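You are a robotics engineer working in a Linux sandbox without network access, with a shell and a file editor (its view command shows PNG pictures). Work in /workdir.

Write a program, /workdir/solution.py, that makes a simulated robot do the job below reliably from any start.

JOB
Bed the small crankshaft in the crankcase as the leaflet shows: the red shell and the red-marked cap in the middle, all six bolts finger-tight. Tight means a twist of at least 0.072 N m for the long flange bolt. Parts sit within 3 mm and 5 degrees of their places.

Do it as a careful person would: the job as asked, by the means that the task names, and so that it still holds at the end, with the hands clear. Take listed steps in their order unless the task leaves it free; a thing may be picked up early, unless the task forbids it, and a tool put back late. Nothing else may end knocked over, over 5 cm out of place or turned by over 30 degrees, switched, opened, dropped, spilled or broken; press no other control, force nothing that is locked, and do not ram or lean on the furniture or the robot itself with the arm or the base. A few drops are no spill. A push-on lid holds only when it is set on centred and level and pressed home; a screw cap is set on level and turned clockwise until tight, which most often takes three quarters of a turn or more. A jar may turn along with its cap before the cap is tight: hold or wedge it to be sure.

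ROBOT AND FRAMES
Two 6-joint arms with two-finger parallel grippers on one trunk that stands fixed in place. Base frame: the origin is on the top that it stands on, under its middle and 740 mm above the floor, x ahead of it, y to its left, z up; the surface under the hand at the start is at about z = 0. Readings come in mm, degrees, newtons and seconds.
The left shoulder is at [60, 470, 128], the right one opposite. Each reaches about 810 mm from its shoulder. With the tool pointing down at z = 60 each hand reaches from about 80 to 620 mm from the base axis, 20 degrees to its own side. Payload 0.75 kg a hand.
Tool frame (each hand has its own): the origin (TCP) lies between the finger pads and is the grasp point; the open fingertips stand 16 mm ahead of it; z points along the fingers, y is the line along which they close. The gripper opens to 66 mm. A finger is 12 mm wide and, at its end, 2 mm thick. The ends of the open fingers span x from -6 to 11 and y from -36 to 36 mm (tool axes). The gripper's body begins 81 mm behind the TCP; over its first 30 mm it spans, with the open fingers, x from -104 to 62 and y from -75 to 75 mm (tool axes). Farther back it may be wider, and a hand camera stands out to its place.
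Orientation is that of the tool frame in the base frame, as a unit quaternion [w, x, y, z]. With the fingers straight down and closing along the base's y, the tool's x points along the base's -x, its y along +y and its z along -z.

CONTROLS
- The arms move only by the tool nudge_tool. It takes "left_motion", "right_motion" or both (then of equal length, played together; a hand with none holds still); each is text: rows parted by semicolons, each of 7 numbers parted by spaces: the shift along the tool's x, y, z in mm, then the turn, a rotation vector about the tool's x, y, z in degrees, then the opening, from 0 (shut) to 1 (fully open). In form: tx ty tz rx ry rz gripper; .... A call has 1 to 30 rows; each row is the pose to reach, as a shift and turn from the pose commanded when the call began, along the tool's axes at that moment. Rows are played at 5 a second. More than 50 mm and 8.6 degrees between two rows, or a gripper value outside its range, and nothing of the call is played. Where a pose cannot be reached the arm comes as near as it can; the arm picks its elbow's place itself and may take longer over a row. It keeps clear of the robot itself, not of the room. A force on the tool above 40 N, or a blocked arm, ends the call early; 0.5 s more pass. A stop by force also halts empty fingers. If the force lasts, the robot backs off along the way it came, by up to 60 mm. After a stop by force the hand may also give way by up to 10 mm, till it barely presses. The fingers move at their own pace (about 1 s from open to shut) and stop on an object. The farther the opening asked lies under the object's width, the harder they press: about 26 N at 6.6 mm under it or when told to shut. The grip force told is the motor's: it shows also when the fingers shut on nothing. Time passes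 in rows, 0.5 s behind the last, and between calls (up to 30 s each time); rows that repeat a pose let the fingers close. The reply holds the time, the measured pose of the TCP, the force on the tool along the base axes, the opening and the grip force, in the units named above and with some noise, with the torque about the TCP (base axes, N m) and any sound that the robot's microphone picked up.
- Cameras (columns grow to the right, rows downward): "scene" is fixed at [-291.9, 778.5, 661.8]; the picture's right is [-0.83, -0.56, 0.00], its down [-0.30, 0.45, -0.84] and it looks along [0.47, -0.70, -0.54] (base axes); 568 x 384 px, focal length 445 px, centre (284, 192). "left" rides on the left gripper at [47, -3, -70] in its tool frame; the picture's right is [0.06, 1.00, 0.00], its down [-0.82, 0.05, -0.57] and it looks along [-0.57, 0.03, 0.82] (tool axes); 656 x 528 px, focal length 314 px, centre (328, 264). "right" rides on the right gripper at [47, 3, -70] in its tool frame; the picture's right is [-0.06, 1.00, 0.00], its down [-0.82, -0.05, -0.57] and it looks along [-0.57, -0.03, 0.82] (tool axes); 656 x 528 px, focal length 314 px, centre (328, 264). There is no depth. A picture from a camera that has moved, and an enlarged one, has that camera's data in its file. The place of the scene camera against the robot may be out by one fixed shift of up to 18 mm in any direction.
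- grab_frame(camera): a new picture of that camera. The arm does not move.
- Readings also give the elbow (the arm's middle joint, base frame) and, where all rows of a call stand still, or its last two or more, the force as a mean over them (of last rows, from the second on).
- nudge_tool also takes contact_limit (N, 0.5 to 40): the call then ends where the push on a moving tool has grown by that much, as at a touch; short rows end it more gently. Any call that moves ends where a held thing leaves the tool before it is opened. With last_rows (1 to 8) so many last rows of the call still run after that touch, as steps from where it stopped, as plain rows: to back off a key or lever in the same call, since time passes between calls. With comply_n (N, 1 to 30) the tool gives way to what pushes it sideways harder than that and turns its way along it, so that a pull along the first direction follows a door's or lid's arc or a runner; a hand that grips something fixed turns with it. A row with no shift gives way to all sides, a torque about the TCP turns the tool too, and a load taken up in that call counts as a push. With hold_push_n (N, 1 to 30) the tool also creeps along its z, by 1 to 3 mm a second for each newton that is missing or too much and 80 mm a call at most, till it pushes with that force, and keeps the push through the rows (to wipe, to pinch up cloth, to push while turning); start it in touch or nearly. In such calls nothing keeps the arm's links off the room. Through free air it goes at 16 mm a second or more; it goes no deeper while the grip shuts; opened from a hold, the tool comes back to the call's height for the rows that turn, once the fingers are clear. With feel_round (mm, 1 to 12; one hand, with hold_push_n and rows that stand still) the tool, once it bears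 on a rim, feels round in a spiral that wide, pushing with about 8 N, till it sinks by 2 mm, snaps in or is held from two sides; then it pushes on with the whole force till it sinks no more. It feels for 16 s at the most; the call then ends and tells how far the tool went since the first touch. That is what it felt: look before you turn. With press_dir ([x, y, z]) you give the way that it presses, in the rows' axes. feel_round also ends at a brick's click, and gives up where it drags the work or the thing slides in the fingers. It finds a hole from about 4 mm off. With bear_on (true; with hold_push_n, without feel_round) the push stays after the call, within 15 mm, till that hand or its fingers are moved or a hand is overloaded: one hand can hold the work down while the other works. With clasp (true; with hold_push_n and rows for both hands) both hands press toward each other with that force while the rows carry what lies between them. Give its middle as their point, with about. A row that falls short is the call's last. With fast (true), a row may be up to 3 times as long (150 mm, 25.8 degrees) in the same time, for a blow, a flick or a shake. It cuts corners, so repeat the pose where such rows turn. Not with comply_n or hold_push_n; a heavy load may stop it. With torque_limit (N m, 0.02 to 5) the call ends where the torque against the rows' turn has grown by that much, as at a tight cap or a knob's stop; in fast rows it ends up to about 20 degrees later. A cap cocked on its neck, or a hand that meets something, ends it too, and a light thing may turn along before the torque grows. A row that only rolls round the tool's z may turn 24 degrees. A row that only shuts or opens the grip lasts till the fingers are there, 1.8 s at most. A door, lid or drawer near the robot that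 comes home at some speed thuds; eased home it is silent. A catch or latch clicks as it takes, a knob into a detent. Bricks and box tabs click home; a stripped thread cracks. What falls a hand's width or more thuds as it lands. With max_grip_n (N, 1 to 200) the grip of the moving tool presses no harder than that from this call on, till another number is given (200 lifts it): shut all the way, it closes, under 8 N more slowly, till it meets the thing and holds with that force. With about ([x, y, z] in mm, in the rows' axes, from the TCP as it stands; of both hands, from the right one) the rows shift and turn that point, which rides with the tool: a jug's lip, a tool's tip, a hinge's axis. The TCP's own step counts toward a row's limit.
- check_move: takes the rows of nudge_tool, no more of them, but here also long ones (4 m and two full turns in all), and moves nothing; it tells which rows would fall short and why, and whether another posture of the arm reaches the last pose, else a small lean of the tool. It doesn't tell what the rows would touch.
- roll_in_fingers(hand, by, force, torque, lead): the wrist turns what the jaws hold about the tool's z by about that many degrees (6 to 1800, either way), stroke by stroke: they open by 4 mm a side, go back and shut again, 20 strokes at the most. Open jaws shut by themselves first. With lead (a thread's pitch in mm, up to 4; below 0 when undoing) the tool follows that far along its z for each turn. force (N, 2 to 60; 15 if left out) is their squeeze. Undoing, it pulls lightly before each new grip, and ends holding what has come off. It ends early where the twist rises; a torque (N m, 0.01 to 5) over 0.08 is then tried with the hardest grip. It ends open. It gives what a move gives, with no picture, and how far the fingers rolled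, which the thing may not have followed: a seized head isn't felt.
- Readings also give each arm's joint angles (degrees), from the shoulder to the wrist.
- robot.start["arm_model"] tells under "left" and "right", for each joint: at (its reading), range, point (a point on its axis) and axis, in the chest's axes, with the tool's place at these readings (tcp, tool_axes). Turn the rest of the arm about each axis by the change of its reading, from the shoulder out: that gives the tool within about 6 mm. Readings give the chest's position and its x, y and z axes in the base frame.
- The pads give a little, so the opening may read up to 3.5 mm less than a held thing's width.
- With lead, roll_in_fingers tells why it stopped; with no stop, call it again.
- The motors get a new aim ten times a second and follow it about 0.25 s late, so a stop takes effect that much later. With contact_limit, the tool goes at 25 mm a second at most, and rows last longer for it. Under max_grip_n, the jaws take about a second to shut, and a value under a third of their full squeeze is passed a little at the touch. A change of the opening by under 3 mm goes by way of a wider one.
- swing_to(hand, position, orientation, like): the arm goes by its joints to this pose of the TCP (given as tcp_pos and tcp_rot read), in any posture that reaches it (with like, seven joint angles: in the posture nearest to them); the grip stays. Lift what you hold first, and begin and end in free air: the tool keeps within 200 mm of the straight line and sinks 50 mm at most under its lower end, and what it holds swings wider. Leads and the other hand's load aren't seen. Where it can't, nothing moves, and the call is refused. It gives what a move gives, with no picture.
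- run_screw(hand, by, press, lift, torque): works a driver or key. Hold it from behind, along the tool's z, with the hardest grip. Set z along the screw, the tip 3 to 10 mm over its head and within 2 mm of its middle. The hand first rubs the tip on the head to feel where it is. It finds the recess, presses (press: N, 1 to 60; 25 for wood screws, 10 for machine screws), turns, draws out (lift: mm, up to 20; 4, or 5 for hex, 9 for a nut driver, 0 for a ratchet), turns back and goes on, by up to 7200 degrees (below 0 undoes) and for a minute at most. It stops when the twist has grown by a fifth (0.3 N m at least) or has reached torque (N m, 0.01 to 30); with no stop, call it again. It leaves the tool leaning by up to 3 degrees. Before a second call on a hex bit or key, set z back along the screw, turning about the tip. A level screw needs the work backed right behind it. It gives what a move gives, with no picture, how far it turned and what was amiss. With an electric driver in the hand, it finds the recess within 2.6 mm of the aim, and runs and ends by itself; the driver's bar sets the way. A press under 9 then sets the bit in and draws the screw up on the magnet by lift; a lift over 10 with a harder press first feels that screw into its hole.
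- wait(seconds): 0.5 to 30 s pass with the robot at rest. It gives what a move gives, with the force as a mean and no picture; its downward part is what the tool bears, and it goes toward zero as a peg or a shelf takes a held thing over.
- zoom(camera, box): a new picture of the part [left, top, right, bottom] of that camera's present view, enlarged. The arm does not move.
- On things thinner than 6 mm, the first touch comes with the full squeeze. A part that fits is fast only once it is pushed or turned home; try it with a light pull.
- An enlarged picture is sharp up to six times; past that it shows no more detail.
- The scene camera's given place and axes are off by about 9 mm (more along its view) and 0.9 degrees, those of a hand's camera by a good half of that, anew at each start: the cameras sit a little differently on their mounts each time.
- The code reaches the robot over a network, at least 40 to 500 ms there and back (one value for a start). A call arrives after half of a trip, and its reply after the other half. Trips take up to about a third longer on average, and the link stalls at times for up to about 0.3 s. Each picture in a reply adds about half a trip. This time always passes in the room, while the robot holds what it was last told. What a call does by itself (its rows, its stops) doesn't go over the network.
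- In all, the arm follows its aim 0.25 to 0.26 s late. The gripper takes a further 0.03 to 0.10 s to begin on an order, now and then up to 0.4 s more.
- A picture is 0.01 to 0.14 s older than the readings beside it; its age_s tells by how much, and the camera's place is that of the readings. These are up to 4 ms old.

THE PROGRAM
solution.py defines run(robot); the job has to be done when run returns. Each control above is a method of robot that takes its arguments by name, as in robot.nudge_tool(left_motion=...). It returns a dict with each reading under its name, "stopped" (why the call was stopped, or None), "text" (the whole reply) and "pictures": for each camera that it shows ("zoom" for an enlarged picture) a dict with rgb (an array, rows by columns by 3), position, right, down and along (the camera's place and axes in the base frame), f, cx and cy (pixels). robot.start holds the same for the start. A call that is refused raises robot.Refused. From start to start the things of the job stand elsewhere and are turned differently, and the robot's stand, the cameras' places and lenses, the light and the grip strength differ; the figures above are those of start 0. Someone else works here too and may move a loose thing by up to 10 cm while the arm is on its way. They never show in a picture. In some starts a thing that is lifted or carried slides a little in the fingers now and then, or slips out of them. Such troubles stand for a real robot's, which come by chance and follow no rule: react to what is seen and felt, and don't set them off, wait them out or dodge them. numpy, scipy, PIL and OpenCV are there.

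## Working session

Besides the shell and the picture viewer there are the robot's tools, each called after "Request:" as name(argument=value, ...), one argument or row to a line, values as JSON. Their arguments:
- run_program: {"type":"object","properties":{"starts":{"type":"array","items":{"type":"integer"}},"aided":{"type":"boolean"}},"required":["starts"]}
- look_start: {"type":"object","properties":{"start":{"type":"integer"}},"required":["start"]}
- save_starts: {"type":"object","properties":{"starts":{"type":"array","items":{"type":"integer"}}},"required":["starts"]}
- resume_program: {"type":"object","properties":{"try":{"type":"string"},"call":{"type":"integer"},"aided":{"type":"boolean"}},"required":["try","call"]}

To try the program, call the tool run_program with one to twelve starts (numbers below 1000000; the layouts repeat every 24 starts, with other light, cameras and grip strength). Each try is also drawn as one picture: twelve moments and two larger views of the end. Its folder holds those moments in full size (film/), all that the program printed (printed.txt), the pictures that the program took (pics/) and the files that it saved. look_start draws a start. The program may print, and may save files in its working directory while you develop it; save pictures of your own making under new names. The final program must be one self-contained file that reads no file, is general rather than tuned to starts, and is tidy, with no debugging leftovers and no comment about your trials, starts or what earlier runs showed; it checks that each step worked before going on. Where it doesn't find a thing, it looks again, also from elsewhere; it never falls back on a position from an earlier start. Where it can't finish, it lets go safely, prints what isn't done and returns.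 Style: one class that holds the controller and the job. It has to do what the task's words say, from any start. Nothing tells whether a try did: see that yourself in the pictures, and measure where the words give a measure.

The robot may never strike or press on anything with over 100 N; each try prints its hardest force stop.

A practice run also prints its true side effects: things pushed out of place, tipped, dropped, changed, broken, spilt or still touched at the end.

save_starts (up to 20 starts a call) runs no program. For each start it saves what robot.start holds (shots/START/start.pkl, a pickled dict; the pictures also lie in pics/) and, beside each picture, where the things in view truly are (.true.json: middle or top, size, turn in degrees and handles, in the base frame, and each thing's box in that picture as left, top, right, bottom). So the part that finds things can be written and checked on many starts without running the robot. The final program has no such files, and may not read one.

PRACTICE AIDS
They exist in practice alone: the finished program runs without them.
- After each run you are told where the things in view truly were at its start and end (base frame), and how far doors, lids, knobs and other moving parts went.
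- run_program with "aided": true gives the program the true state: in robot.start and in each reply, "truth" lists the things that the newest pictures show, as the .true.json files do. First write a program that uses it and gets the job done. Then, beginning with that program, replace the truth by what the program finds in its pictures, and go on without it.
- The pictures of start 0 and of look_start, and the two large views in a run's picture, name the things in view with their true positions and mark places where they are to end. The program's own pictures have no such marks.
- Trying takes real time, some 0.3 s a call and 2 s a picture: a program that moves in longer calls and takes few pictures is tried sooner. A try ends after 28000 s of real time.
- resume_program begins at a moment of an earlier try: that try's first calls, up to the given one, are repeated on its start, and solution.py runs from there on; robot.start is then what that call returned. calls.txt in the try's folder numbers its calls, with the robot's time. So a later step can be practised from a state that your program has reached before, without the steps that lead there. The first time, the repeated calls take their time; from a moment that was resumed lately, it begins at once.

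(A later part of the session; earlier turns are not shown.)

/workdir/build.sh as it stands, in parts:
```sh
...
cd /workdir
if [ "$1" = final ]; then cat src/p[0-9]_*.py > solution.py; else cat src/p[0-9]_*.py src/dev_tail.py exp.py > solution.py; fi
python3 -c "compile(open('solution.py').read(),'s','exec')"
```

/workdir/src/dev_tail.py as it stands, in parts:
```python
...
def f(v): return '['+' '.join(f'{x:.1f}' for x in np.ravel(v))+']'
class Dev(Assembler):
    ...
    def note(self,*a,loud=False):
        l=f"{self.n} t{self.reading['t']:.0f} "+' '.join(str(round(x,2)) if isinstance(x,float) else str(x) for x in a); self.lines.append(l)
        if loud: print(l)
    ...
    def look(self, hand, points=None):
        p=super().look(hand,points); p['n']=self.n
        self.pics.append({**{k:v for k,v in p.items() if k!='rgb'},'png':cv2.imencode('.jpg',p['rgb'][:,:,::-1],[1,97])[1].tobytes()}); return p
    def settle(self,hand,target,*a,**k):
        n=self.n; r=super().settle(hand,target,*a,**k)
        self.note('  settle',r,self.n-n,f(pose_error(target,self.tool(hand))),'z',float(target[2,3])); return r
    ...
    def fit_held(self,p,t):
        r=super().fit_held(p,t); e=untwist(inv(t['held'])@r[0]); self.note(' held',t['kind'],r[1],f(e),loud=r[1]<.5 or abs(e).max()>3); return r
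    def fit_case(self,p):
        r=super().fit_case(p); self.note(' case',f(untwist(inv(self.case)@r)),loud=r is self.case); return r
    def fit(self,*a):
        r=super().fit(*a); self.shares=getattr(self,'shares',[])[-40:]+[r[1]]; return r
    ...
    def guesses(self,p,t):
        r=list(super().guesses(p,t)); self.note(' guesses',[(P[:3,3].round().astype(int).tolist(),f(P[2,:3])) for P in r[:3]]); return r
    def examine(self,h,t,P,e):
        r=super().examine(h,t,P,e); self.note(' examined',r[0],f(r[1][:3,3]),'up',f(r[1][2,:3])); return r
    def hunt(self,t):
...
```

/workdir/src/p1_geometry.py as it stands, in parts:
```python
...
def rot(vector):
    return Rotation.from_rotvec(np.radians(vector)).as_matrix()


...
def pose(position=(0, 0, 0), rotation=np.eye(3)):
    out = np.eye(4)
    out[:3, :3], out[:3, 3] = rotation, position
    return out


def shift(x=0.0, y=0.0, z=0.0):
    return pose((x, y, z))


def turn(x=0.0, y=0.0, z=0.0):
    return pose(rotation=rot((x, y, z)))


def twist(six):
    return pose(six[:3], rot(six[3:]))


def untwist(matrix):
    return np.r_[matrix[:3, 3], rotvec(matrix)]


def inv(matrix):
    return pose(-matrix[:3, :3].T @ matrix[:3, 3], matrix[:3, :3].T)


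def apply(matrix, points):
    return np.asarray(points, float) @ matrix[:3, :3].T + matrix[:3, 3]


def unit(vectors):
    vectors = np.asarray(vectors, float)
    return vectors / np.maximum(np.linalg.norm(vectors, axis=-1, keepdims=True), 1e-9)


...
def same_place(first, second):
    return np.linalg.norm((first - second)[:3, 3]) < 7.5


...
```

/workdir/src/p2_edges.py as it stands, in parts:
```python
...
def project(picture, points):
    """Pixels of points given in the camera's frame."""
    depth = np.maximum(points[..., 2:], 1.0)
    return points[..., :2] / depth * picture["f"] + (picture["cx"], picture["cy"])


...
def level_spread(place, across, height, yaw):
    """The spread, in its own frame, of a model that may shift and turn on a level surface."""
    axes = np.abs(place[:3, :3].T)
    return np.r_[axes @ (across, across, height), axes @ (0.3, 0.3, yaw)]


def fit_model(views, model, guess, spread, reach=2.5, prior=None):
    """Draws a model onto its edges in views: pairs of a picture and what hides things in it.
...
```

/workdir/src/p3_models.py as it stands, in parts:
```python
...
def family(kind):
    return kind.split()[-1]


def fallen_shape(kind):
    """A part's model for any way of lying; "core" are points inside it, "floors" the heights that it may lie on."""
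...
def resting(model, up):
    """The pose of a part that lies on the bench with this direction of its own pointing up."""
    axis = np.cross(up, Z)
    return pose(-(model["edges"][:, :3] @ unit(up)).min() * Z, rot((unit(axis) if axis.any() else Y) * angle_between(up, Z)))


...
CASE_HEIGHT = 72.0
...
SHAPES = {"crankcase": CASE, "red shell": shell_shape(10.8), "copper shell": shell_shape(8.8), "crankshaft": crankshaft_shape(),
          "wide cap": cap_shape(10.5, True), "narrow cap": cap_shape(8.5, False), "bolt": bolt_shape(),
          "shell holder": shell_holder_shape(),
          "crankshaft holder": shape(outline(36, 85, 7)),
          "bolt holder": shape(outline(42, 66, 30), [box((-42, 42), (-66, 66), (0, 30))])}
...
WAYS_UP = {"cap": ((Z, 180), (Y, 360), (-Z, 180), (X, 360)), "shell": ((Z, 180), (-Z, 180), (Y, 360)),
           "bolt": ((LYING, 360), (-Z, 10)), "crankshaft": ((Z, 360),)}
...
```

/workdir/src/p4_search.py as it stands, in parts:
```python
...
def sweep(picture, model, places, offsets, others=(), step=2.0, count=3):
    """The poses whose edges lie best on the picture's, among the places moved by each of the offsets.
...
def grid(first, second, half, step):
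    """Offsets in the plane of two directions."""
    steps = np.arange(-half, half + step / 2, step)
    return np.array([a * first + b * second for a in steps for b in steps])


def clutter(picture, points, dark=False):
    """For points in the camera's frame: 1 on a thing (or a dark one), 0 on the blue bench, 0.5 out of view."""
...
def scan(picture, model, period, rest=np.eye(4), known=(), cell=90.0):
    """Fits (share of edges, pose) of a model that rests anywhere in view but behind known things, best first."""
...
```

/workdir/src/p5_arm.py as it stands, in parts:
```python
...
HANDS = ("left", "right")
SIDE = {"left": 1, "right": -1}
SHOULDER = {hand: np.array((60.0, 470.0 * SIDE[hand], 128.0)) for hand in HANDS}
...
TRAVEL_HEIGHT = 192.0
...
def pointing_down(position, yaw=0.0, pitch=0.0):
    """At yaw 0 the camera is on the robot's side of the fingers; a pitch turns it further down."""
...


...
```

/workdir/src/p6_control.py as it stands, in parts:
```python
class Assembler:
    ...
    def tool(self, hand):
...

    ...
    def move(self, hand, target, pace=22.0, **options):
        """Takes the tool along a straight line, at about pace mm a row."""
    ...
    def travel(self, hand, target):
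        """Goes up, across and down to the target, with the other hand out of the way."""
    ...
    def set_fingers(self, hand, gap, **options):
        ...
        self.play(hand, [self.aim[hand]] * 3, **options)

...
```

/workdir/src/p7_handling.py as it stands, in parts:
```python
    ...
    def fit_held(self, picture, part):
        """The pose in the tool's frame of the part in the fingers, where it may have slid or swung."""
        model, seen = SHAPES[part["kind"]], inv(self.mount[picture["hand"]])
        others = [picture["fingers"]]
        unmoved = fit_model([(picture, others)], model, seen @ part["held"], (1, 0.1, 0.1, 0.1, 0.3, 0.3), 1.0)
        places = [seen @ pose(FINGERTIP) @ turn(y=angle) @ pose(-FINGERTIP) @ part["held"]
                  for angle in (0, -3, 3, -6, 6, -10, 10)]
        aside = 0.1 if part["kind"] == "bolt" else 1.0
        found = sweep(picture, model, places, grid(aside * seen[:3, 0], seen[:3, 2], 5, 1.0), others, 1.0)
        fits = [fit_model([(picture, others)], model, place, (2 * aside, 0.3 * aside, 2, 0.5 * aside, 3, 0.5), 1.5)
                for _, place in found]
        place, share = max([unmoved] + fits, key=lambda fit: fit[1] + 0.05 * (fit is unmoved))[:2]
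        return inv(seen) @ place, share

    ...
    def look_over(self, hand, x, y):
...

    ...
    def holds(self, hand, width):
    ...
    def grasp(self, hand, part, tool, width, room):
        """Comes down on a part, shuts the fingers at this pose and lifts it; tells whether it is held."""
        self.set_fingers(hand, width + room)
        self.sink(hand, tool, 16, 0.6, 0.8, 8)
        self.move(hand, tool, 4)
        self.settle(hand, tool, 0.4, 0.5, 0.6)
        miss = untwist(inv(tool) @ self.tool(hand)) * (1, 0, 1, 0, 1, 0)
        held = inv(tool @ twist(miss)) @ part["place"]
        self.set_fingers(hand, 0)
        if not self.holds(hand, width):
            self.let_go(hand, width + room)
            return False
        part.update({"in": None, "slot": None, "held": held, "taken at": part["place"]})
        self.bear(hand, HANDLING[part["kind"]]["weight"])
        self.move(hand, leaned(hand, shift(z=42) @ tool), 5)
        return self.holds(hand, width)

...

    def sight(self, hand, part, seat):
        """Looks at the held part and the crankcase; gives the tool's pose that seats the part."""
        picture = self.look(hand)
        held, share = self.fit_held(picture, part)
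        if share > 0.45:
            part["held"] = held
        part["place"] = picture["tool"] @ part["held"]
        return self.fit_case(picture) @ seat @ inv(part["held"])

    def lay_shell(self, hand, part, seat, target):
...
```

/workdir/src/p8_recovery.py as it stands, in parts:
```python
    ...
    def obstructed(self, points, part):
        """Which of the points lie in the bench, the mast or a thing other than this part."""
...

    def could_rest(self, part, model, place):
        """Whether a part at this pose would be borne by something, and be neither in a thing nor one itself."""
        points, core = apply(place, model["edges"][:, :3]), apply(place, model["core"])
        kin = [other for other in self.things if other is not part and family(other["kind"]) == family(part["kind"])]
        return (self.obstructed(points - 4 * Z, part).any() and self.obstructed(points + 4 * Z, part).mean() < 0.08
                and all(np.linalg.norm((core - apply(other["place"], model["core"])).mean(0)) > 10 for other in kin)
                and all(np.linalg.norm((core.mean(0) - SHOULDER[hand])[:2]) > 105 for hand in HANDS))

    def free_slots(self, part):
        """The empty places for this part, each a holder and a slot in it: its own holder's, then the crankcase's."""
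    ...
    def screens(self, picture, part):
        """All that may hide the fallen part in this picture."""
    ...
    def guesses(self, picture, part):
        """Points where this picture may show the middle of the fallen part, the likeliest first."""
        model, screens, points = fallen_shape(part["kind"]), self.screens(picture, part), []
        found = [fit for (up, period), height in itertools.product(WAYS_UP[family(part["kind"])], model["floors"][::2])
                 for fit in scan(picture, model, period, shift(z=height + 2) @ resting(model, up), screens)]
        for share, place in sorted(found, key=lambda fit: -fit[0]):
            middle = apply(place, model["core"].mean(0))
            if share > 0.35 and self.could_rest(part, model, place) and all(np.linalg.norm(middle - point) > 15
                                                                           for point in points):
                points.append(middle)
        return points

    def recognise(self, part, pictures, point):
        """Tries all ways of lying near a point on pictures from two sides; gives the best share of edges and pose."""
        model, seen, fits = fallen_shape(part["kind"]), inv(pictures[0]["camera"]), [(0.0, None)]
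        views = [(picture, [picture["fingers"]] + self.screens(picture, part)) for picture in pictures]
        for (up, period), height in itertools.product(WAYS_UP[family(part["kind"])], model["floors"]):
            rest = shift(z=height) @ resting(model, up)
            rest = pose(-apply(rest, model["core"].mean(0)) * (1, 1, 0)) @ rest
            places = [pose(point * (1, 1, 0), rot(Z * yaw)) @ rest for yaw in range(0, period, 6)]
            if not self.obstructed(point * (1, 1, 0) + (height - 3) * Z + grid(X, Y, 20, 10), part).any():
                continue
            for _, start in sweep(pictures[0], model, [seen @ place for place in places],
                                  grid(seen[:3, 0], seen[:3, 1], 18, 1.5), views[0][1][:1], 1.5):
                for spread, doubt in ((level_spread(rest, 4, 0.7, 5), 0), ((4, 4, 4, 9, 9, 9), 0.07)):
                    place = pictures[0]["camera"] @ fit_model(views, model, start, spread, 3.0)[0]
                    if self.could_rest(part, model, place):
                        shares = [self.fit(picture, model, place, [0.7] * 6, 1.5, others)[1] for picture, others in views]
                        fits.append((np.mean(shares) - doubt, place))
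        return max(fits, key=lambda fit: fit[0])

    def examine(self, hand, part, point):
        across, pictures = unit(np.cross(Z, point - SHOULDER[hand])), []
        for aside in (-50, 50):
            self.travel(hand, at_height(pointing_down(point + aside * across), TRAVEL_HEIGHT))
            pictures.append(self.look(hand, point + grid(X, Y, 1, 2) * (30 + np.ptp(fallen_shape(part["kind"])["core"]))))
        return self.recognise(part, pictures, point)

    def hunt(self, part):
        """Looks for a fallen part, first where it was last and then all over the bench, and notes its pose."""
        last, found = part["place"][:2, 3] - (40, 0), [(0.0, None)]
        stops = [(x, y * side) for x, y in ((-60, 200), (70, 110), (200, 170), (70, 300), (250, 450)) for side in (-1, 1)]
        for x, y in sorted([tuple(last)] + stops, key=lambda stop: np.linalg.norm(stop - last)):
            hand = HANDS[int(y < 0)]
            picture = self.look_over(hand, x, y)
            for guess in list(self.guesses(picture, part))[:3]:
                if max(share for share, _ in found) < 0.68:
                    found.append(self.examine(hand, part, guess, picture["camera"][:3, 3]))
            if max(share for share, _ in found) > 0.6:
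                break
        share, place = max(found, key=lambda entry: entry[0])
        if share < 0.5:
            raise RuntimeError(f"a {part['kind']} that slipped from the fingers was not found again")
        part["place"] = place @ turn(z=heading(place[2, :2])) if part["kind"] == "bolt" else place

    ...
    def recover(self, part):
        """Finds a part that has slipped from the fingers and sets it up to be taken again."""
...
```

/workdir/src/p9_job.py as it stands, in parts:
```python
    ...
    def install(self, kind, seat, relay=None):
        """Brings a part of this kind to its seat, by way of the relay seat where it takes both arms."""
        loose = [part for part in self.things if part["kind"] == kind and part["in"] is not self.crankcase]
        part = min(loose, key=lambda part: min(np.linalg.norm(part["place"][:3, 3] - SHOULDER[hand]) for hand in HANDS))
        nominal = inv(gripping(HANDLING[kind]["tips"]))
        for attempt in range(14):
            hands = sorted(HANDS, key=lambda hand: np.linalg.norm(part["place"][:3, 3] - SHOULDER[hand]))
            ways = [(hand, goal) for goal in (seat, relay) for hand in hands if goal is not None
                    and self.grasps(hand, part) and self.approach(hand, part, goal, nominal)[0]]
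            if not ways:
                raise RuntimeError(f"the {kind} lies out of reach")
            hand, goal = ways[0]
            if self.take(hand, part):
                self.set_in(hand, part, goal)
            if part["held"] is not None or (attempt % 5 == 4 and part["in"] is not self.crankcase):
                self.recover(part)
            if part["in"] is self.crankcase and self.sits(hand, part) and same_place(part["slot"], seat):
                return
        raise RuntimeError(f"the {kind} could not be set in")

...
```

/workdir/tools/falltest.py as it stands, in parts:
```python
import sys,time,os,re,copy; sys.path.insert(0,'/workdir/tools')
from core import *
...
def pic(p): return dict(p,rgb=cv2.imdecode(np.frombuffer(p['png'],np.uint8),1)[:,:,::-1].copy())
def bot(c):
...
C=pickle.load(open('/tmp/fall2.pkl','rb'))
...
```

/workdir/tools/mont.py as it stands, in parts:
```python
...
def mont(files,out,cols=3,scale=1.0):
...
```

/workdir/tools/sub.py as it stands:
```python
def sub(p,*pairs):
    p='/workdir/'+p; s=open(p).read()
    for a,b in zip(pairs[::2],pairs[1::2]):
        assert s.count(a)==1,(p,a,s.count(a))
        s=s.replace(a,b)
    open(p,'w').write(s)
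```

```bash
cd /workdir && cat src/p1_geometry.py src/p2_edges.py src/p5_arm.py
```

```text
import itertools

import cv2
import numpy as np
from scipy import ndimage
from scipy.optimize import least_squares
from scipy.spatial import ConvexHull
from scipy.spatial.transform import Rotation

X, Y, Z = np.eye(3)


# ---------------------------------------------------------------- rigid motions (mm, degrees)

def rot(vector):
    return Rotation.from_rotvec(np.radians(vector)).as_matrix()


def rotvec(matrix):
    return np.degrees(Rotation.from_matrix(matrix[:3, :3]).as_rotvec())


def pose(position=(0, 0, 0), rotation=np.eye(3)):
    out = np.eye(4)
    out[:3, :3], out[:3, 3] = rotation, position
    return out


def shift(x=0.0, y=0.0, z=0.0):
    return pose((x, y, z))


def turn(x=0.0, y=0.0, z=0.0):
    return pose(rotation=rot((x, y, z)))


def twist(six):
    return pose(six[:3], rot(six[3:]))


def untwist(matrix):
    return np.r_[matrix[:3, 3], rotvec(matrix)]


def inv(matrix):
    return pose(-matrix[:3, :3].T @ matrix[:3, 3], matrix[:3, :3].T)


def apply(matrix, points):
    return np.asarray(points, float) @ matrix[:3, :3].T + matrix[:3, 3]


def unit(vectors):
    vectors = np.asarray(vectors, float)
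    return vectors / np.maximum(np.linalg.norm(vectors, axis=-1, keepdims=True), 1e-9)


def heading(vector):
    return float(np.degrees(np.arctan2(vector[1], vector[0])))


def wrap(angle, period=360.0):
    return (angle + period / 2) % period - period / 2


def same_place(first, second):
    return np.linalg.norm((first - second)[:3, 3]) < 7.5


def angle_between(a, b):
    return float(np.degrees(np.arccos(np.clip(unit(a) @ unit(b), -1, 1))))


# ---------------------------------------------------------------- edge models
# An edge is an array of samples: point (3), tangent (3), outward direction (3), the normal of
# a face that must look at the camera (3; zero for none) and the cue by which it shows (1).

ANY, DARK, BRIGHT, WARM = range(4)


def samples(points, tangents, outward, facing, cue):
    count = len(points)
    return np.hstack([points] + [np.broadcast_to(np.asarray(v, float), (count, 3))
                                 for v in (tangents, outward, facing)] + [np.full((count, 1), cue)])


def line(start, end, outward=(0, 0, 0), facing=(0, 0, 0), cue=ANY, step=1.5):
    start, end = np.array(start, float), np.array(end, float)
    count = max(2, int(round(np.linalg.norm(end - start) / step)))
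    along = (np.arange(count)[:, None] + 0.5) / count
    return samples(start + along * (end - start), unit(end - start), outward, facing, cue)


def arc(centre, radius, u=X, v=Y, span=(0, 360), facing=(0, 0, 0), cue=ANY, outward=None, step=1.2):
    count = max(4, int(round(np.radians(span[1] - span[0]) * radius / step)))
    angle = np.radians(span[0] + (span[1] - span[0]) * (np.arange(count)[:, None] + 0.5) / count)
    radial = np.cos(angle) * u + np.sin(angle) * v
    return samples(centre + radius * radial, np.cos(angle) * v - np.sin(angle) * u,
                   radial if outward is None else outward, facing, cue)


def solid(corners):
    """A convex body that hides what lies behind it, as the planes of its faces."""
    return np.unique(ConvexHull(np.array(corners, float)).equations.round(4), axis=0)


def box(xs, ys, zs):
    return solid(list(itertools.product(xs, ys, zs)))


def rod(start, end, radius, sides=12):
    start, end = np.array(start, float), np.array(end, float)
    u = unit(np.cross(end - start, (0.3, 0.5, 0.7)))
    v = unit(np.cross(end - start, u))
    angle = np.arange(sides)[:, None] * 2 * np.pi / sides
    ring = radius * (np.cos(angle) * u + np.sin(angle) * v)
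    return solid(np.vstack([start + ring, end + ring]))


def shape(edges, solids=(), rounds=()):
    """rounds are cylinders (start, end, radius, cue), whose outlines depend on the view."""
    return {"edges": np.vstack(edges), "solids": list(solids), "rounds": list(rounds)}


def inside(points, solids):
    return np.any([(points @ planes[:, :3].T + planes[:, 3] < 0).all(1) for planes in solids] + [points[:, 0] * 0], axis=0)


def hidden(points, eye, solids, margin=0.35):
    """Which of the points lie behind one of the solids, seen from the eye."""
    out = np.zeros(len(points), bool)
    for planes in solids:
        at_eye = planes[:, :3] @ eye + planes[:, 3] + margin
        rate = (points - eye) @ planes[:, :3].T
        rate[np.abs(rate) < 1e-9] = 1e-9
        crossing = -at_eye / rate
        enter = np.where(rate < 0, crossing, 0).max(1)
        leave = np.where(rate > 0, crossing, 1).min(1)
        out |= np.maximum(enter, 0) < np.minimum(leave, 1)
    return out


def project(picture, points):
    """Pixels of points given in the camera's frame."""
    depth = np.maximum(points[..., 2:], 1.0)
    return points[..., :2] / depth * picture["f"] + (picture["cx"], picture["cy"])


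def in_frame(picture, pixels, border=3):
    rows, columns = picture["rgb"].shape[:2]
    return ((pixels > border) & (pixels < (columns - 1 - border, rows - 1 - border))).all(-1)


def visible_edges(picture, model, place, others=(), most=10000):
    """The model's samples that show when it lies at place (camera frame) among the others."""
    eye = inv(place)[:3, 3]
    edges = [model["edges"]]
    for start, end, radius, cue in model["rounds"]:
        start, end = np.array(start, float), np.array(end, float)
        axis = unit(end - start)
        sight = eye - start - axis * ((eye - start) @ axis)
        near = radius / max(np.linalg.norm(sight), 1e-6)
        if near < 0.9:
            for side in (-1, 1):
                out = near * unit(sight) + side * np.sqrt(1 - near ** 2) * np.cross(axis, unit(sight))
                edges.append(line(start + radius * out, end + radius * out, out, cue=cue, step=1.0))
    edges = np.vstack(edges)
    edges = edges[::len(edges) // most + 1]
    seen = apply(place, edges[:, :3])
    keep = (seen[:, 2] > 20) & in_frame(picture, project(picture, seen))
    sight = unit(eye - edges[:, :3])
    keep &= (np.abs(edges[:, 9:12]).sum(1) == 0) | ((edges[:, 9:12] * sight).sum(1) > 0.1)
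    keep &= np.abs((edges[:, 3:6] * sight).sum(1)) < 0.97
    edges = edges[keep]
    edges = edges[~hidden(edges[:, :3], eye, model["solids"])]
    for other, where in others:
        edges = edges[~hidden(apply(inv(where) @ place, edges[:, :3]), inv(where)[:3, 3],
                              other["solids"], margin=other.get("margin", 0.35))]
    return edges


def edge_geometry(picture, edges, place):
    """Pixel, outward normal in the picture and camera-frame point of each sample."""
    seen = apply(place, edges[:, :3])
    pixels = project(picture, seen)
    tangent = unit(project(picture, apply(place, edges[:, :3] + 0.2 * edges[:, 3:6])) - pixels)
    normal = tangent[:, ::-1] * (1, -1)
    outward = project(picture, apply(place, edges[:, :3] + 0.2 * edges[:, 6:9])) - pixels
    return pixels, normal * np.where((normal * outward).sum(1) < 0, -1, 1)[:, None], seen


def edge_strength(picture, pixels, normals, cues, reach):
    """How strongly an edge of each sample's cue shows at -reach..reach pixels along its normal."""
    if "tone" not in picture:
        picture["tone"] = np.sqrt(cv2.GaussianBlur(picture["rgb"].astype(np.float32), (0, 0), 0.7) + 4)
    steps = np.arange(-reach - 1, reach + 2)
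    profile = 0
    for aside in (-1.5, 0, 1.5):
        grid = (pixels[:, None] + steps[:, None] * normals[:, None]
                + aside * (normals[:, ::-1] * (1, -1))[:, None]).astype(np.float32)
        profile = profile + cv2.remap(picture["tone"], grid, None, cv2.INTER_LINEAR,
                                      borderMode=cv2.BORDER_REPLICATE) / 3
    slope = profile[:, 2:] - profile[:, :-2]
    light = slope.mean(2)
    by_cue = np.stack([np.sqrt((slope ** 2).mean(2)), light, -light, slope[..., 2] - slope[..., 0]])
    return np.maximum(by_cue[cues.astype(int), np.arange(len(cues))], 0)


def match_edges(picture, edges, place, reach):
    """For each sample the offset (pixels) of the likeliest edge nearby and its weight."""
    pixels, normals, seen = edge_geometry(picture, edges, place)
    strength = edge_strength(picture, pixels, normals, edges[:, 12], int(np.ceil(reach)) + 1)
    before, middle, after = strength[:, :-2], strength[:, 1:-1], strength[:, 2:]
    offsets = np.arange(middle.shape[1]) - middle.shape[1] // 2
    offsets = offsets + np.clip(0.5 * (before - after) / np.minimum(before - 2 * middle + after, -1e-6), -0.5, 0.5)
    worth = np.where((middle >= before) & (middle > after) & (middle > 0.22), middle / (middle + 1.0), 0)
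    best = (worth * np.exp(-0.7 * (offsets / reach) ** 2)).argmax(1)
    rows = np.arange(len(edges))
    return offsets[rows, best], worth[rows, best], normals, seen


def edge_jacobian(picture, edges, place, normals, seen):
    """Pixels moved along each normal for a twist of the model in its own frame."""
    along = np.c_[normals, -(normals * seen[:, :2]).sum(1) / seen[:, 2]] * picture["f"] / seen[:, 2:]
    along = along @ place[:3, :3]
    return np.hstack([along, np.radians(np.cross(edges[:, :3], along))])


def level_spread(place, across, height, yaw):
    """The spread, in its own frame, of a model that may shift and turn on a level surface."""
    axes = np.abs(place[:3, :3].T)
    return np.r_[axes @ (across, across, height), axes @ (0.3, 0.3, yaw)]


def fit_model(views, model, guess, spread, reach=2.5, prior=None):
    """Draws a model onto its edges in views: pairs of a picture and what hides things in it.

    Poses are in the first camera's frame. spread is how far (mm, degrees, in the model's frame) the
    pose may lie from the prior, reach how far (mm) edges are looked for at first. Gives the pose, the
    share of the samples that found their edge and their number."""
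    place = guess.copy()
    prior = guess if prior is None else prior
    stiff = np.diag(1 / np.array(spread, float) ** 2)
    frames = [inv(picture["camera"]) @ views[0][0]["camera"] for picture, _ in views]
    for stage in np.geomspace(reach, min(reach, 0.5), 4):
        shown = [visible_edges(picture, model, frame @ place, others) for (picture, others), frame in zip(views, frames)]
        count = sum(len(edges) for edges in shown)
        if min(len(edges) for edges in shown) < 12:
            return place, 0.0, count
        for _ in range(3):
            rows = []
            for (picture, _), frame, edges in zip(views, frames, shown):
                scale = picture["f"] / np.median(apply(frame @ place, edges[:, :3])[:, 2])
                pixels = max(stage * scale, 2.0)
                offset, worth, normals, seen = match_edges(picture, edges, frame @ place, pixels)
                rows.append(np.c_[edge_jacobian(picture, edges, frame @ place, normals, seen), offset, worth,
                                  np.full((len(edges), 3), (pixels, np.hypot(0.25 * scale, 0.7), 0.3 * scale + 0.4))])
            rows = np.vstack(rows)
            jacobian, (offset, worth, pixels, noise, tolerance) = rows[:, :6], rows[:, 6:].T
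            step = np.zeros(6)
            for _ in range(4):
                miss = offset - jacobian @ step
                weight = worth / (1 + (miss / (0.4 * pixels)) ** 2) ** 2 / noise ** 2
                step = np.linalg.solve(jacobian.T @ (jacobian * weight[:, None]) + stiff,
                                       jacobian.T @ (weight * offset) - stiff @ untwist(inv(prior) @ place))
            place = place @ twist(step)
            share = float(np.mean((worth > 0) & (np.abs(offset - jacobian @ step) < tolerance)))
    return place, share, count


# ---------------------------------------------------------------- the arms
# Joint angles: waist, shoulder, elbow, forearm roll, wrist bend, wrist roll.

HANDS = ("left", "right")
SIDE = {"left": 1, "right": -1}
SHOULDER = {hand: np.array((60.0, 470.0 * SIDE[hand], 128.0)) for hand in HANDS}
JOINT_SIGNS = {"left": np.array((-1, 1, 1, -1, 1, -1)), "right": np.ones(6)}
LINKS = (((0, 0, 0), Z), ((0, 0, 0), Y), ((59.5, 0, 300), Y), ((0, 0, 300), Z), ((0, 0, 0), Y), ((0, 0, 0), Z))
UPPER_ARM, FOREARM, WRIST_TO_TOOL = np.hypot(59.5, 300), 300.0, 200.0
LONGEST_REACH = 592.0
FULL_GAP = 66.0
TRAVEL_HEIGHT = 192.0
FINGERTIP = np.array((2.8, 0.0, 16.0))


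def joint_frames(hand, joints):
    frames = [pose(SHOULDER[hand])]
    for (link, axis), angle in zip(LINKS, joints):
        frames.append(frames[-1] @ pose(link, rot(axis * angle)))
    return frames[1:]


def tool_pose(hand, joints):
    return joint_frames(hand, joints)[-1] @ shift(z=WRIST_TO_TOOL)


def tool_jacobian(hand, joints):
    """Shift and turn of the tool, along the base axes, for a degree of each joint."""
    frames = joint_frames(hand, joints)
    tool = apply(frames[-1], WRIST_TO_TOOL * Z)
    axes = [frame[:3, :3] @ axis for frame, (_, axis) in zip(frames, LINKS)]
    return np.array([np.r_[np.radians(np.cross(axis, tool - frame[:3, 3])), axis]
                     for frame, axis in zip(frames, axes)]).T


def to_wrist(hand, tool):
    return apply(tool, -WRIST_TO_TOOL * Z) - SHOULDER[hand]


def joints_for(hand, tool):
    wrist = to_wrist(hand, tool)
    bend = np.arccos(np.clip((wrist @ wrist - UPPER_ARM ** 2 - FOREARM ** 2) / (2 * UPPER_ARM * FOREARM), -1, 1))
    crook = np.arccos(300 / UPPER_ARM)
    shoulder = (np.arctan2(np.hypot(*wrist[:2]), wrist[2]) - crook
                - np.arctan2(FOREARM * np.sin(bend), UPPER_ARM + FOREARM * np.cos(bend)))
    arm = np.r_[heading(wrist), np.degrees((shoulder, bend + crook))]
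    rest = (rot(Z * arm[0]) @ rot(Y * (arm[1] + arm[2]))).T @ tool[:3, :3]
    return np.r_[arm, Rotation.from_matrix(rest).as_euler("ZYZ", degrees=True)]


def within_reach(hand, tool):
    joints = joints_for(hand, tool)
    return (np.linalg.norm(to_wrist(hand, tool)) < LONGEST_REACH and joints[2] < 174
            and abs(joints[3]) < 100 and 15 < joints[4] < 120 and abs(joints[5]) < 166)


def sag_and_friction(hand, joints, load=0.0):
    """How far gravity pulls each joint past its aim, and how far friction lets it trail; load in N."""
    out = np.hypot(*(joint_frames(hand, joints)[-1][:2, 3] - SHOULDER[hand][:2]))
    loaded = -0.0146 * load * tool_jacobian(hand, joints)[2] * (0, 1, 1, 0, 0, 0)
    return (np.array((0, 0.0032 * out - 0.42, 0.5, 0, 0, 0)) + loaded,
            np.array((0.28, 0.22 + 0.0007 * out, 0.38, 0.14, 0.1, 0.21)) + np.abs(loaded) * (0, 0.37, 0.09, 0, 0, 0))


def pointing_down(position, yaw=0.0, pitch=0.0):
    """At yaw 0 the camera is on the robot's side of the fingers; a pitch turns it further down."""
    return pose(position, rot(Z * yaw) @ rot(Y * (180 + pitch)))


def gripping(tips, yaw=0.0):
    """The tool's pose, pointing down, with its fingertips at this point."""
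    return pointing_down(tips, yaw) @ pose(-FINGERTIP)


def upright(place):
    return pose(place[:3, 3], rot(Z * heading(place[:3, 0])))


def at_height(place, height):
    return shift(z=height - place[2, 3]) @ place


def leaned(hand, tool):
    """The pose, leant about the fingertips just enough for the arm to reach it."""
    tips = apply(tool, FINGERTIP)
    axis = unit(np.cross(Z, SHOULDER[hand] - tips))
    options = (pose(tips, rot(axis * angle)) @ pose(-tips) @ tool for angle in np.arange(0, 40, 0.25))
    return next((option for option in options if np.linalg.norm(to_wrist(hand, option)) < LONGEST_REACH), tool)


def pose_error(wanted, actual):
    return np.r_[wanted[:3, 3] - actual[:3, 3], rotvec(wanted[:3, :3] @ actual[:3, :3].T)]


def camera_reading(picture):
    axes = np.stack([picture["right"], picture["down"], picture["along"]], axis=1)
    return pose(picture["position"], Rotation.from_matrix(axes).as_matrix())


def as_rows(steps, opening):
    return "; ".join(" ".join(f"{value:.3f}" for value in (*step, opening)) for step in steps)
```

```bash
cd /workdir && cat > /tmp/e1.py <<'EOF'
import sys; sys.path.insert(0,'/workdir/tools')
from sub import sub
sub('src/p8_recovery.py',
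'''    def recognise(self, part, pictures, point):
        """Tries all ways of lying near a point on pictures from two sides; gives the best share of edges and pose."""
        model, seen, fits = fallen_shape(part["kind"]), inv(pictures[0]["camera"]), [(0.0, None)]
        views = [(picture, [picture["fingers"]] + self.screens(picture, part)) for picture in pictures]
        for (up, period), height in itertools.product(WAYS_UP[family(part["kind"])], model["floors"]):
            rest = shift(z=height) @ resting(model, up)
            rest = pose(-apply(rest, model["core"].mean(0)) * (1, 1, 0)) @ rest
            places = [pose(point * (1, 1, 0), rot(Z * yaw)) @ rest for yaw in range(0, period, 6)]
            if not self.obstructed(point * (1, 1, 0) + (height - 3) * Z + grid(X, Y, 20, 10), part).any():
                continue
            for _, start in sweep(pictures[0], model, [seen @ place for place in places],
                                  grid(seen[:3, 0], seen[:3, 1], 18, 1.5), views[0][1][:1], 1.5):
                for spread, doubt in ((level_spread(rest, 4, 0.7, 5), 0), ((4, 4, 4, 9, 9, 9), 0.07)):
                    place = pictures[0]["camera"] @ fit_model(views, model, start, spread, 3.0)[0]
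                    if self.could_rest(part, model, place):
                        shares = [self.fit(picture, model, place, [0.7] * 6, 1.5, others)[1] for picture, others in views]
                        fits.append((np.mean(shares) - doubt, place))
        return max(fits, key=lambda fit: fit[0])
''',
'''    def ways_of_lying(self, part, point):
        """How a part may lie near a point, in a slot or not: a model, poses to begin with and how far off they may be."""
        kind, fallen, foot = part["kind"], fallen_shape(part["kind"]), point * (1, 1, 0)
        turns = {"bolt": [turn(z=angle) for angle in range(0, 60, 10)], "cap": [turn()]}.get(
            family(kind), [turn(y=angle) for angle in range(-40, 41, 8)])
        for holder, slot in self.free_slots(part):
            if np.linalg.norm(((holder["place"] @ slot)[:3, 3] - point)[:2]) < 35:
                yield SHAPES[kind], [holder["place"] @ slot @ turned for turned in turns], 4.5
        for (up, period), height in itertools.product(WAYS_UP[family(kind)], fallen["floors"]):
            rest = shift(z=height) @ resting(fallen, up)
            rest = pose(-apply(rest, fallen["core"].mean(0)) * (1, 1, 0)) @ rest
            if self.obstructed(foot + (height - 3) * Z + grid(X, Y, 20, 10), part).any():
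                yield (SHAPES[kind] if up[2] == 1 else fallen,
                       [pose(foot, rot(Z * yaw)) @ rest for yaw in range(0, period, 6)], 18)

    def recognise(self, part, pictures, point):
        """Tries all ways of lying near a point on pictures from two sides; gives the best share of edges and pose."""
        camera, fits = pictures[0]["camera"], [(0.0, None)]
        views = [(picture, [picture["fingers"]] + self.screens(picture, part)) for picture in pictures]
        for model, places, half in self.ways_of_lying(part, point):
            for _, start in sweep(pictures[0], model, [inv(camera) @ place for place in places],
                                  grid(camera[0, :3], camera[1, :3], half, 1.5), views[0][1][:1], 1.5):
                for spread, doubt in ((level_spread(camera @ start, 4, 0.7, 5), 0), ((4, 4, 4, 9, 9, 9), 0.07)):
                    place = camera @ fit_model(views, model, start, spread, 3.0)[0]
                    if self.could_rest(part, place):
                        shares = [self.fit(picture, model, place, [0.7] * 6, 1.5, others)[1] for picture, others in views]
                        fits.append((np.mean(shares) - doubt + 0.03 * place[2, 2], place))
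        return max(fits, key=lambda fit: fit[0])
''',
'''    def could_rest(self, part, model, place):
        """Whether a part at this pose would be borne by something, and be neither in a thing nor one itself."""
        points, core''',
'''    def could_rest(self, part, place):
        """Whether a part at this pose would be borne by something, and be neither in a thing nor one itself."""
        if any(same_place(holder["place"] @ slot, place) for holder, slot in self.free_slots(part)) and place[2, 2] > 0.7:
            return True
        model = fallen_shape(part["kind"])
        points, core''',
'self.could_rest(part, model, place) and all(np.linalg.norm(middle - point) > 15\n                                                                           for point in points):',
'self.could_rest(part, place) and all(np.linalg.norm(middle - point) > 15 for point in points):',
'''        last, found = part["place"][:2, 3] - (40, 0), [(0.0, None)]
        stops = [(x, y * side) for x, y in ((-60, 200), (70, 110), (200, 170), (70, 300), (250, 450)) for side in (-1, 1)]
        for x, y in sorted([tuple(last)] + stops, key=lambda stop: np.linalg.norm(stop - last)):
            hand = HANDS[int(y < 0)]
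            picture = self.look_over(hand, x, y)
            for guess in list(self.guesses(picture, part))[:3]:
                if max(share for share, _ in found) < 0.68:
                    found.append(self.examine(hand, part, guess, picture["camera"][:3, 3]))
            if max(share for share, _ in found) > 0.6:
                break
        share, place = max(found, key=lambda entry: entry[0])
        if share < 0.5:
            raise RuntimeError(f"a {part['kind']} that slipped from the fingers was not found again")
''',
'''        share, place, tried = 0.53, None, []
        for point in self.places_to_seek(part):
            if all(np.linalg.norm((point - earlier)[:2]) > 8 for earlier in tried):
                tried.append(point)
                share, place = max((share, place), self.examine(part, point), key=lambda fit: fit[0])
            if share > 0.66 - 0.01 * min(len(tried), 8):
                break
        if place is None:
            raise RuntimeError(f"a {part['kind']} that slipped from the fingers was not found again")
''',
'''    def examine(self, hand, part, point):
        across, pictures = unit(np.cross(Z, point - SHOULDER[hand])), []
''',
'''    def examine(self, part, point):
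        hand = HANDS[int(point[1] < 0)]
        across, pictures = unit(np.cross(Z, point - SHOULDER[hand])), []
''',
'''    def hunt(self, part):
        """Looks for a fallen part, first where it was last and then all over the bench, and notes its pose."""
''',
'''    def places_to_seek(self, part):
        """Points where a fallen part may be: where it was last, then what pictures from all over the bench suggest."""
        last = apply(part["place"], fallen_shape(part["kind"])["core"].mean(0))
        yield np.r_[last[:2], min(last[2], 10 + CASE_HEIGHT * self.obstructed(np.array([(*last[:2], 40)]), part)[0])]
        stops = [(x, y * side) for x, y in ((-60, 200), (70, 110), (200, 170), (70, 300), (250, 450)) for side in (-1, 1)]
        stops = sorted(stops + [(last[0] - 40, last[1] + aside) for aside in (-30, 30)],
                       key=lambda stop: np.linalg.norm(stop - last[:2] + (40, 0)))
        slots = sorted((apply(holder["place"], slot[:3, 3]) for holder, slot in self.free_slots(part)),
                       key=lambda slot: np.linalg.norm((slot - last)[:2]))
        for index, (x, y) in enumerate(stops):
            yield from self.guesses(self.look_over(HANDS[int(y < 0)], x, y), part)[:3]
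            yield from slots[index:index + 1]

    def hunt(self, part):
        """Seeks a fallen part and notes its pose."""
''')
sub('src/p9_job.py',
'''            if part["held"] is not None or (attempt % 5 == 4 and part["in"] is not self.crankcase):
                self.recover(part)
''',
'''            if part["held"] is not None:
                part["place"] = self.tool(hand) @ part["held"]
            if part["held"] is not None or (attempt % 3 == 2 and part["in"] is not self.crankcase):
                self.recover(part)
''')
sub('src/p7_handling.py',
'''        self.move(hand, tool, 4)
        self.settle(hand, tool, 0.4, 0.5, 0.6)
        miss = untwist(inv(tool) @ self.tool(hand)) * (1, 0, 1, 0, 1, 0)
        held = inv(tool @ twist(miss)) @ part["place"]
        self.set_fingers(hand, 0)
        if not self.holds(hand, width):
''',
'''        if self.move(hand, tool, 4) and self.tool(hand)[2, 3] < tool[2, 3] + 4:
            self.settle(hand, tool, 0.4, 0.5, 0.6)
        miss = untwist(inv(tool) @ self.tool(hand)) * (1, 0, 1, 0, 1, 0)
        held = inv(tool @ twist(miss)) @ part["place"]
        if np.linalg.norm(miss[:3]) < 2.5:
            self.set_fingers(hand, 0)
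        if not self.holds(hand, width):
''',
'''    def sight(self, hand, part, seat):
        """Looks at the held part and the crankcase; gives the tool's pose that seats the part."""
        picture = self.look(hand)
        held, share = self.fit_held(picture, part)
        if share > 0.45:
            part["held"] = held
        part["place"] = picture["tool"] @ part["held"]
        return self.fit_case(picture) @ seat @ inv(part["held"])
''',
'''    def check_hold(self, picture, part):
        held, share = self.fit_held(picture, part)
        if share > 0.45:
            part["held"] = held

    def sight(self, hand, part, seat):
        """Looks at the held part and the crankcase; gives the tool's pose that seats the part."""
        picture = self.look(hand)
        if part["kind"] != "bolt":
            self.check_hold(picture, part)
        part["place"] = picture["tool"] @ part["held"]
        return self.fit_case(picture) @ seat @ inv(part["held"])
''',
'''        for _ in range(3):
            self.travel(hand, shift(z=spec["hover"]) @ self.case @ seat @ inv(part["held"]))
            if not self.holds(hand, spec["width"]):
                return False
''',
'''        beside = pointing_down((130, self.case[1, 3] + 190 * SIDE[hand], TRAVEL_HEIGHT))
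        for _ in range(3):
            # A dark bolt shows well only with the bench behind it.
            if part["kind"] == "bolt" and self.travel(hand, beside):
                self.check_hold(self.look(hand, apply(self.tool(hand) @ part["held"], (-50 * Z, 25 * Z))), part)
            if self.holds(hand, spec["width"]):
                self.travel(hand, shift(z=spec["hover"]) @ self.case @ seat @ inv(part["held"]))
            if not self.holds(hand, spec["width"]):
                return False
''',
'''        place, share = max([unmoved] + fits, key=lambda fit: fit[1] + 0.05 * (fit is unmoved))[:2]
''',
'''        place, share = max([unmoved] + fits, key=lambda fit: fit[1] + 0.04 * (fit is unmoved)
                           - 0.005 * np.linalg.norm(untwist(inv(unmoved[0]) @ fit[0])))[:2]
''')
sub('src/dev_tail.py',
'''r=list(super().guesses(p,t)); self.note(' guesses',[(P[:3,3].round().astype(int).tolist(),f(P[2,:3])) for P in r[:3]]); return r''',
'''r=super().guesses(p,t); self.note(' guesses',[P.round().astype(int).tolist() for P in r[:4]]); return r''',
'''    def examine(self,h,t,P,e):
        r=super().examine(h,t,P,e); self.note(' examined',r[0],f(r[1][:3,3]),'up',f(r[1][2,:3])); return r''',
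'''    def examine(self,t,P):
        r=super().examine(t,P); self.note(' examined',f(P),float(r[0]),*(() if r[1] is None else (f(r[1][:3,3]),'up',f(r[1][2,:3])))); return r''')
EOF
python3 /tmp/e1.py && ./build.sh final && (python3 tools/falltest.py e 0 1 2 3 4 5 6 7 8 9 10 11 > /tmp/a.txt 2>&1 & python3 tools/falltest.py e 12 13 14 15 16 17 18 19 20 21 22 23 > /tmp/b.txt 2>&1; wait; cat /tmp/a.txt /tmp/b.txt)
```

```text
0 1 116 narrow cap [ 139. -185.    9.] 90 0.31@188 - 0.21@80 0.70@2(z9 t90) 0.69@1(z8 t94) 0.11@297 28s
1 1 254 narrow cap [ 281. -460.    9.] 90 0.70@3(z9 t90) 0.67@3(z10 t90) 0.67@3(z9 t90) 0.10@281 - 0.26@347 36s
2 1 528 narrow cap [ 298. -465.   36.] 90 0.78@1(z37 t90) 0.73@1(z38 t90) 15s
3 1 588 narrow cap [ 287. -473.   36.] 90 0.78@3(z36 t90) 0.78@3(z37 t90) 12s
4 1 691 narrow cap [ 290. -462.   14.] 0 0.79@2(z17 t0) 0.81@1(z17 t0) 0.10@289 0.10@313 - 0.34@287 38s
5 2 108 wide cap [ 200. -183.   11.] 90 0.79@5(z9 t90) 5s
6 2 142 wide cap [ 137. -218.   11.] 90 0.76@5(z9 t90) 0.74@5(z9 t90) 0.40@202 20s
7 2 199 wide cap [ 275. -457.   11.] 90 0.77@2(z10 t90) 0.39@201 11s
8 2 251 wide cap [ 304. -459.   36.] 90 0.81@4(z34 t90) 0.84@4(z34 t90) 13s
9 2 303 wide cap [ 286. -471.   36.] 90 0.80@4(z35 t90) 8s
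10 2 343 wide cap [ 291. -459.   14.] 0 0.88@3(z15 t0) 0.87@3(z15 t0) 0.26@90 0.85@3(z15 t0) 0.38@333 0.41@293 36s
11 5 118 narrow cap [ 209. -235.    9.] 90 0.43@173 0.24@332 0.10@177 0.36@575 0.49@235 0.78@3(z9 t90) 33s
12 5 202 narrow cap [ 285. -458.    9.] 90 0.77@11(z8 t90) 0.36@359 0.27@225 18s
13 5 288 narrow cap [ 313. -452.   36.] 90 0.84@8(z36 t90) 8s
14 5 333 narrow cap [ 296. -473.   36.] 90 0.79@10(z36 t91) 0.32@345 0.82@10(z36 t91) 21s
15 5 401 narrow cap [ 299. -457.   14.] 0 0.82@9(z16 t0) 0.40@353 0.83@9(z15 t0) 17s
16 6 112 bolt [ 141. -186.    7.] 83 0.85@1(z9 t84) 4s
17 6 153 bolt [ 287. -449.    7.] 83 0.82@3(z7 t84) 0.46@3 0.18@205 0.80@3(z7 t84) 0.32@204 0.34@204 14s
18 6 248 bolt [ 286. -449.    6.] 84 0.80@3(z7 t84) 0.34@204 - 7s
19 13 114 bolt [ 176. -143.    7.] 83 0.74@2(z7 t84) 2s
20 13 158 bolt [ 289. -415.    7.] 83 0.83@2(z7 t84) 2s
21 15 117 copper shell [ 75. 181.   8.] 0 1.03@2(z6 t0) 3s
22 16 231 copper shell [ 174. -277.   16.] 90 - 0.71@3(z16 t90) 0.58@3(z16 t90) 13s
23 3 552 bolt [114. 146.  93.] 39 0.25@73 0.12@10 0.35@94 0.25@81 - 0.22@116 15s
```

```bash
cd /workdir && (python3 tools/falltest.py g 0 1 2 3 4 5 6 7 8 9 10 > /tmp/a.txt 2>&1 & python3 tools/falltest.py g 11 12 13 14 15 16 17 18 19 20 21 22 23 > /tmp/b.txt 2>&1; wait; cat /tmp/a.txt /tmp/b.txt)
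cat > /tmp/v.py <<'EOF'
import sys; sys.argv=['x']; sys.path.insert(0,'/workdir/tools')
from falltest import *
ims=[]
for i in (0,11,22):
    c=C[i]; A=bot(c); p=pic(c['ov'][0]); tr=np.array(c['truth']['centre'],float)
    clutter(p,np.array([[0,0,100.]])); im=p['rgb'][:,:,::-1].copy()
    px=project(p,apply(inv(p['camera']),tr)).astype(int); cv2.circle(im,tuple(px),50,(0,255,255),1)
    ims+=[cv2.resize(im,(520,418)),cv2.resize(np.dstack([p['clutter'][0]*255]*3).astype(np.uint8),(520,418))]
import os; os.path.exists('view/a.png') and os.remove('view/a.png'); mont(ims[::2]+ims[1::2],'view/a.png',3)
EOF
python3 /tmp/v.py
```

```text
0 1 116 narrow cap [ 139. -185.    9.] 90 [] [9, 1, 21, 325] 12s
1 1 254 narrow cap [ 281. -460.    9.] 90 [3, 8] [3] 10s
2 1 528 narrow cap [ 298. -465.   36.] 90 [2] 4s
3 1 588 narrow cap [ 287. -473.   36.] 90 [3] [3] 9s
4 1 691 narrow cap [ 290. -462.   14.] 0 [1] [1] 10s
5 2 108 wide cap [ 200. -183.   11.] 90 [4, 138, 129, 27, 160, 140] 7s
6 2 142 wide cap [ 137. -218.   11.] 90 [26, 3, 195] 7s
7 2 199 wide cap [ 275. -457.   11.] 90 [2, 199, 6] 6s
8 2 251 wide cap [ 304. -459.   36.] 90 [3] [2] 12s
9 2 303 wide cap [ 286. -471.   36.] 90 [3, 209] 6s
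10 2 343 wide cap [ 291. -459.   14.] 0 [2, 7] [2, 88, 6, 196] 13s
11 5 118 narrow cap [ 209. -235.    9.] 90 [193, 300, 173, 261] [547, 262] 11s
12 5 202 narrow cap [ 285. -458.    9.] 90 [11, 328, 215] 5s
13 5 288 narrow cap [ 313. -452.   36.] 90 [8] 5s
14 5 333 narrow cap [ 296. -473.   36.] 90 [317] [6] 10s
15 5 401 narrow cap [ 299. -457.   14.] 0 [9, 319] [9, 300] 10s
16 6 112 bolt [ 141. -186.    7.] 83 [2] 5s
17 6 153 bolt [ 287. -449.    7.] 83 [2, 18] [2] 8s
18 6 248 bolt [ 286. -449.    6.] 84 [2] 4s
19 13 114 bolt [ 176. -143.    7.] 83 [1, 10] 4s
20 13 158 bolt [ 289. -415.    7.] 83 [2, 270] 5s
21 15 117 copper shell [ 75. 181.   8.] 0 [0, 67] 4s
22 16 231 copper shell [ 174. -277.   16.] 90 [112, 78] 5s
23 3 552 bolt [114. 146.  93.] 39 [105, 89] [] 7s
```

View /workdir/view/a.png

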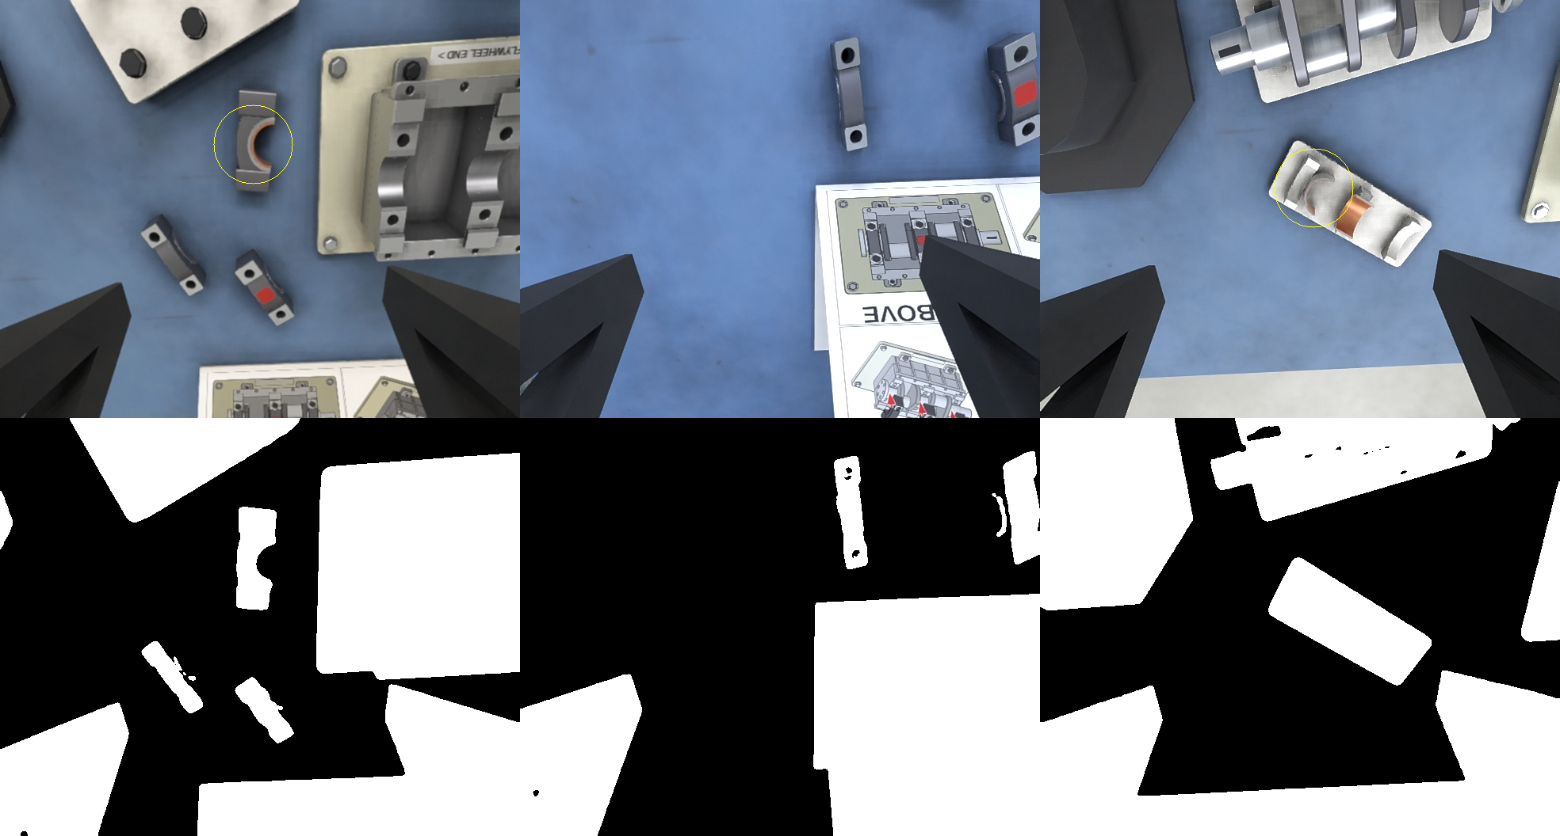

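```bash
cd /workdir && cat > /tmp/v.py <<'EOF'
import sys; sys.argv=['x']; sys.path.insert(0,'/workdir/tools')
from falltest import *
for i in (0,14):
    c=C[i]; A=bot(c); p=pic(c['ov'][0]); tr=np.array(c['truth']['centre'],float); part=c['part']; m=fallen_shape(part['kind']); sc=A.screens(p,part)
    for up,per in WAYS_UP['cap']:
        for s,P in scan(p,m,per,shift(z=2)@resting(m,up),sc):
            mid=apply(P,m['core'].mean(0))
            if np.linalg.norm((mid-tr)[:2])<30: print(i,up,round(s,2),mid,apply(P,m['edges'][:,:3])[:,2].min().round(1),A.could_rest(part,P))
EOF
python3 /tmp/v.py
```

```text
0 [0. 0. 1.] 0.25 [ 137.15 -179.18   17.58] 1.7 True
0 [1. 0. 0.] 0.35 [ 113.96 -177.34   37.11] 0.9 True
14 [1. 0. 0.] 0.34 [ 293.78 -470.93   37.54] 1.5 True
14 [1. 0. 0.] 0.32 [ 289.86 -469.45   37.79] 1.8 True
```

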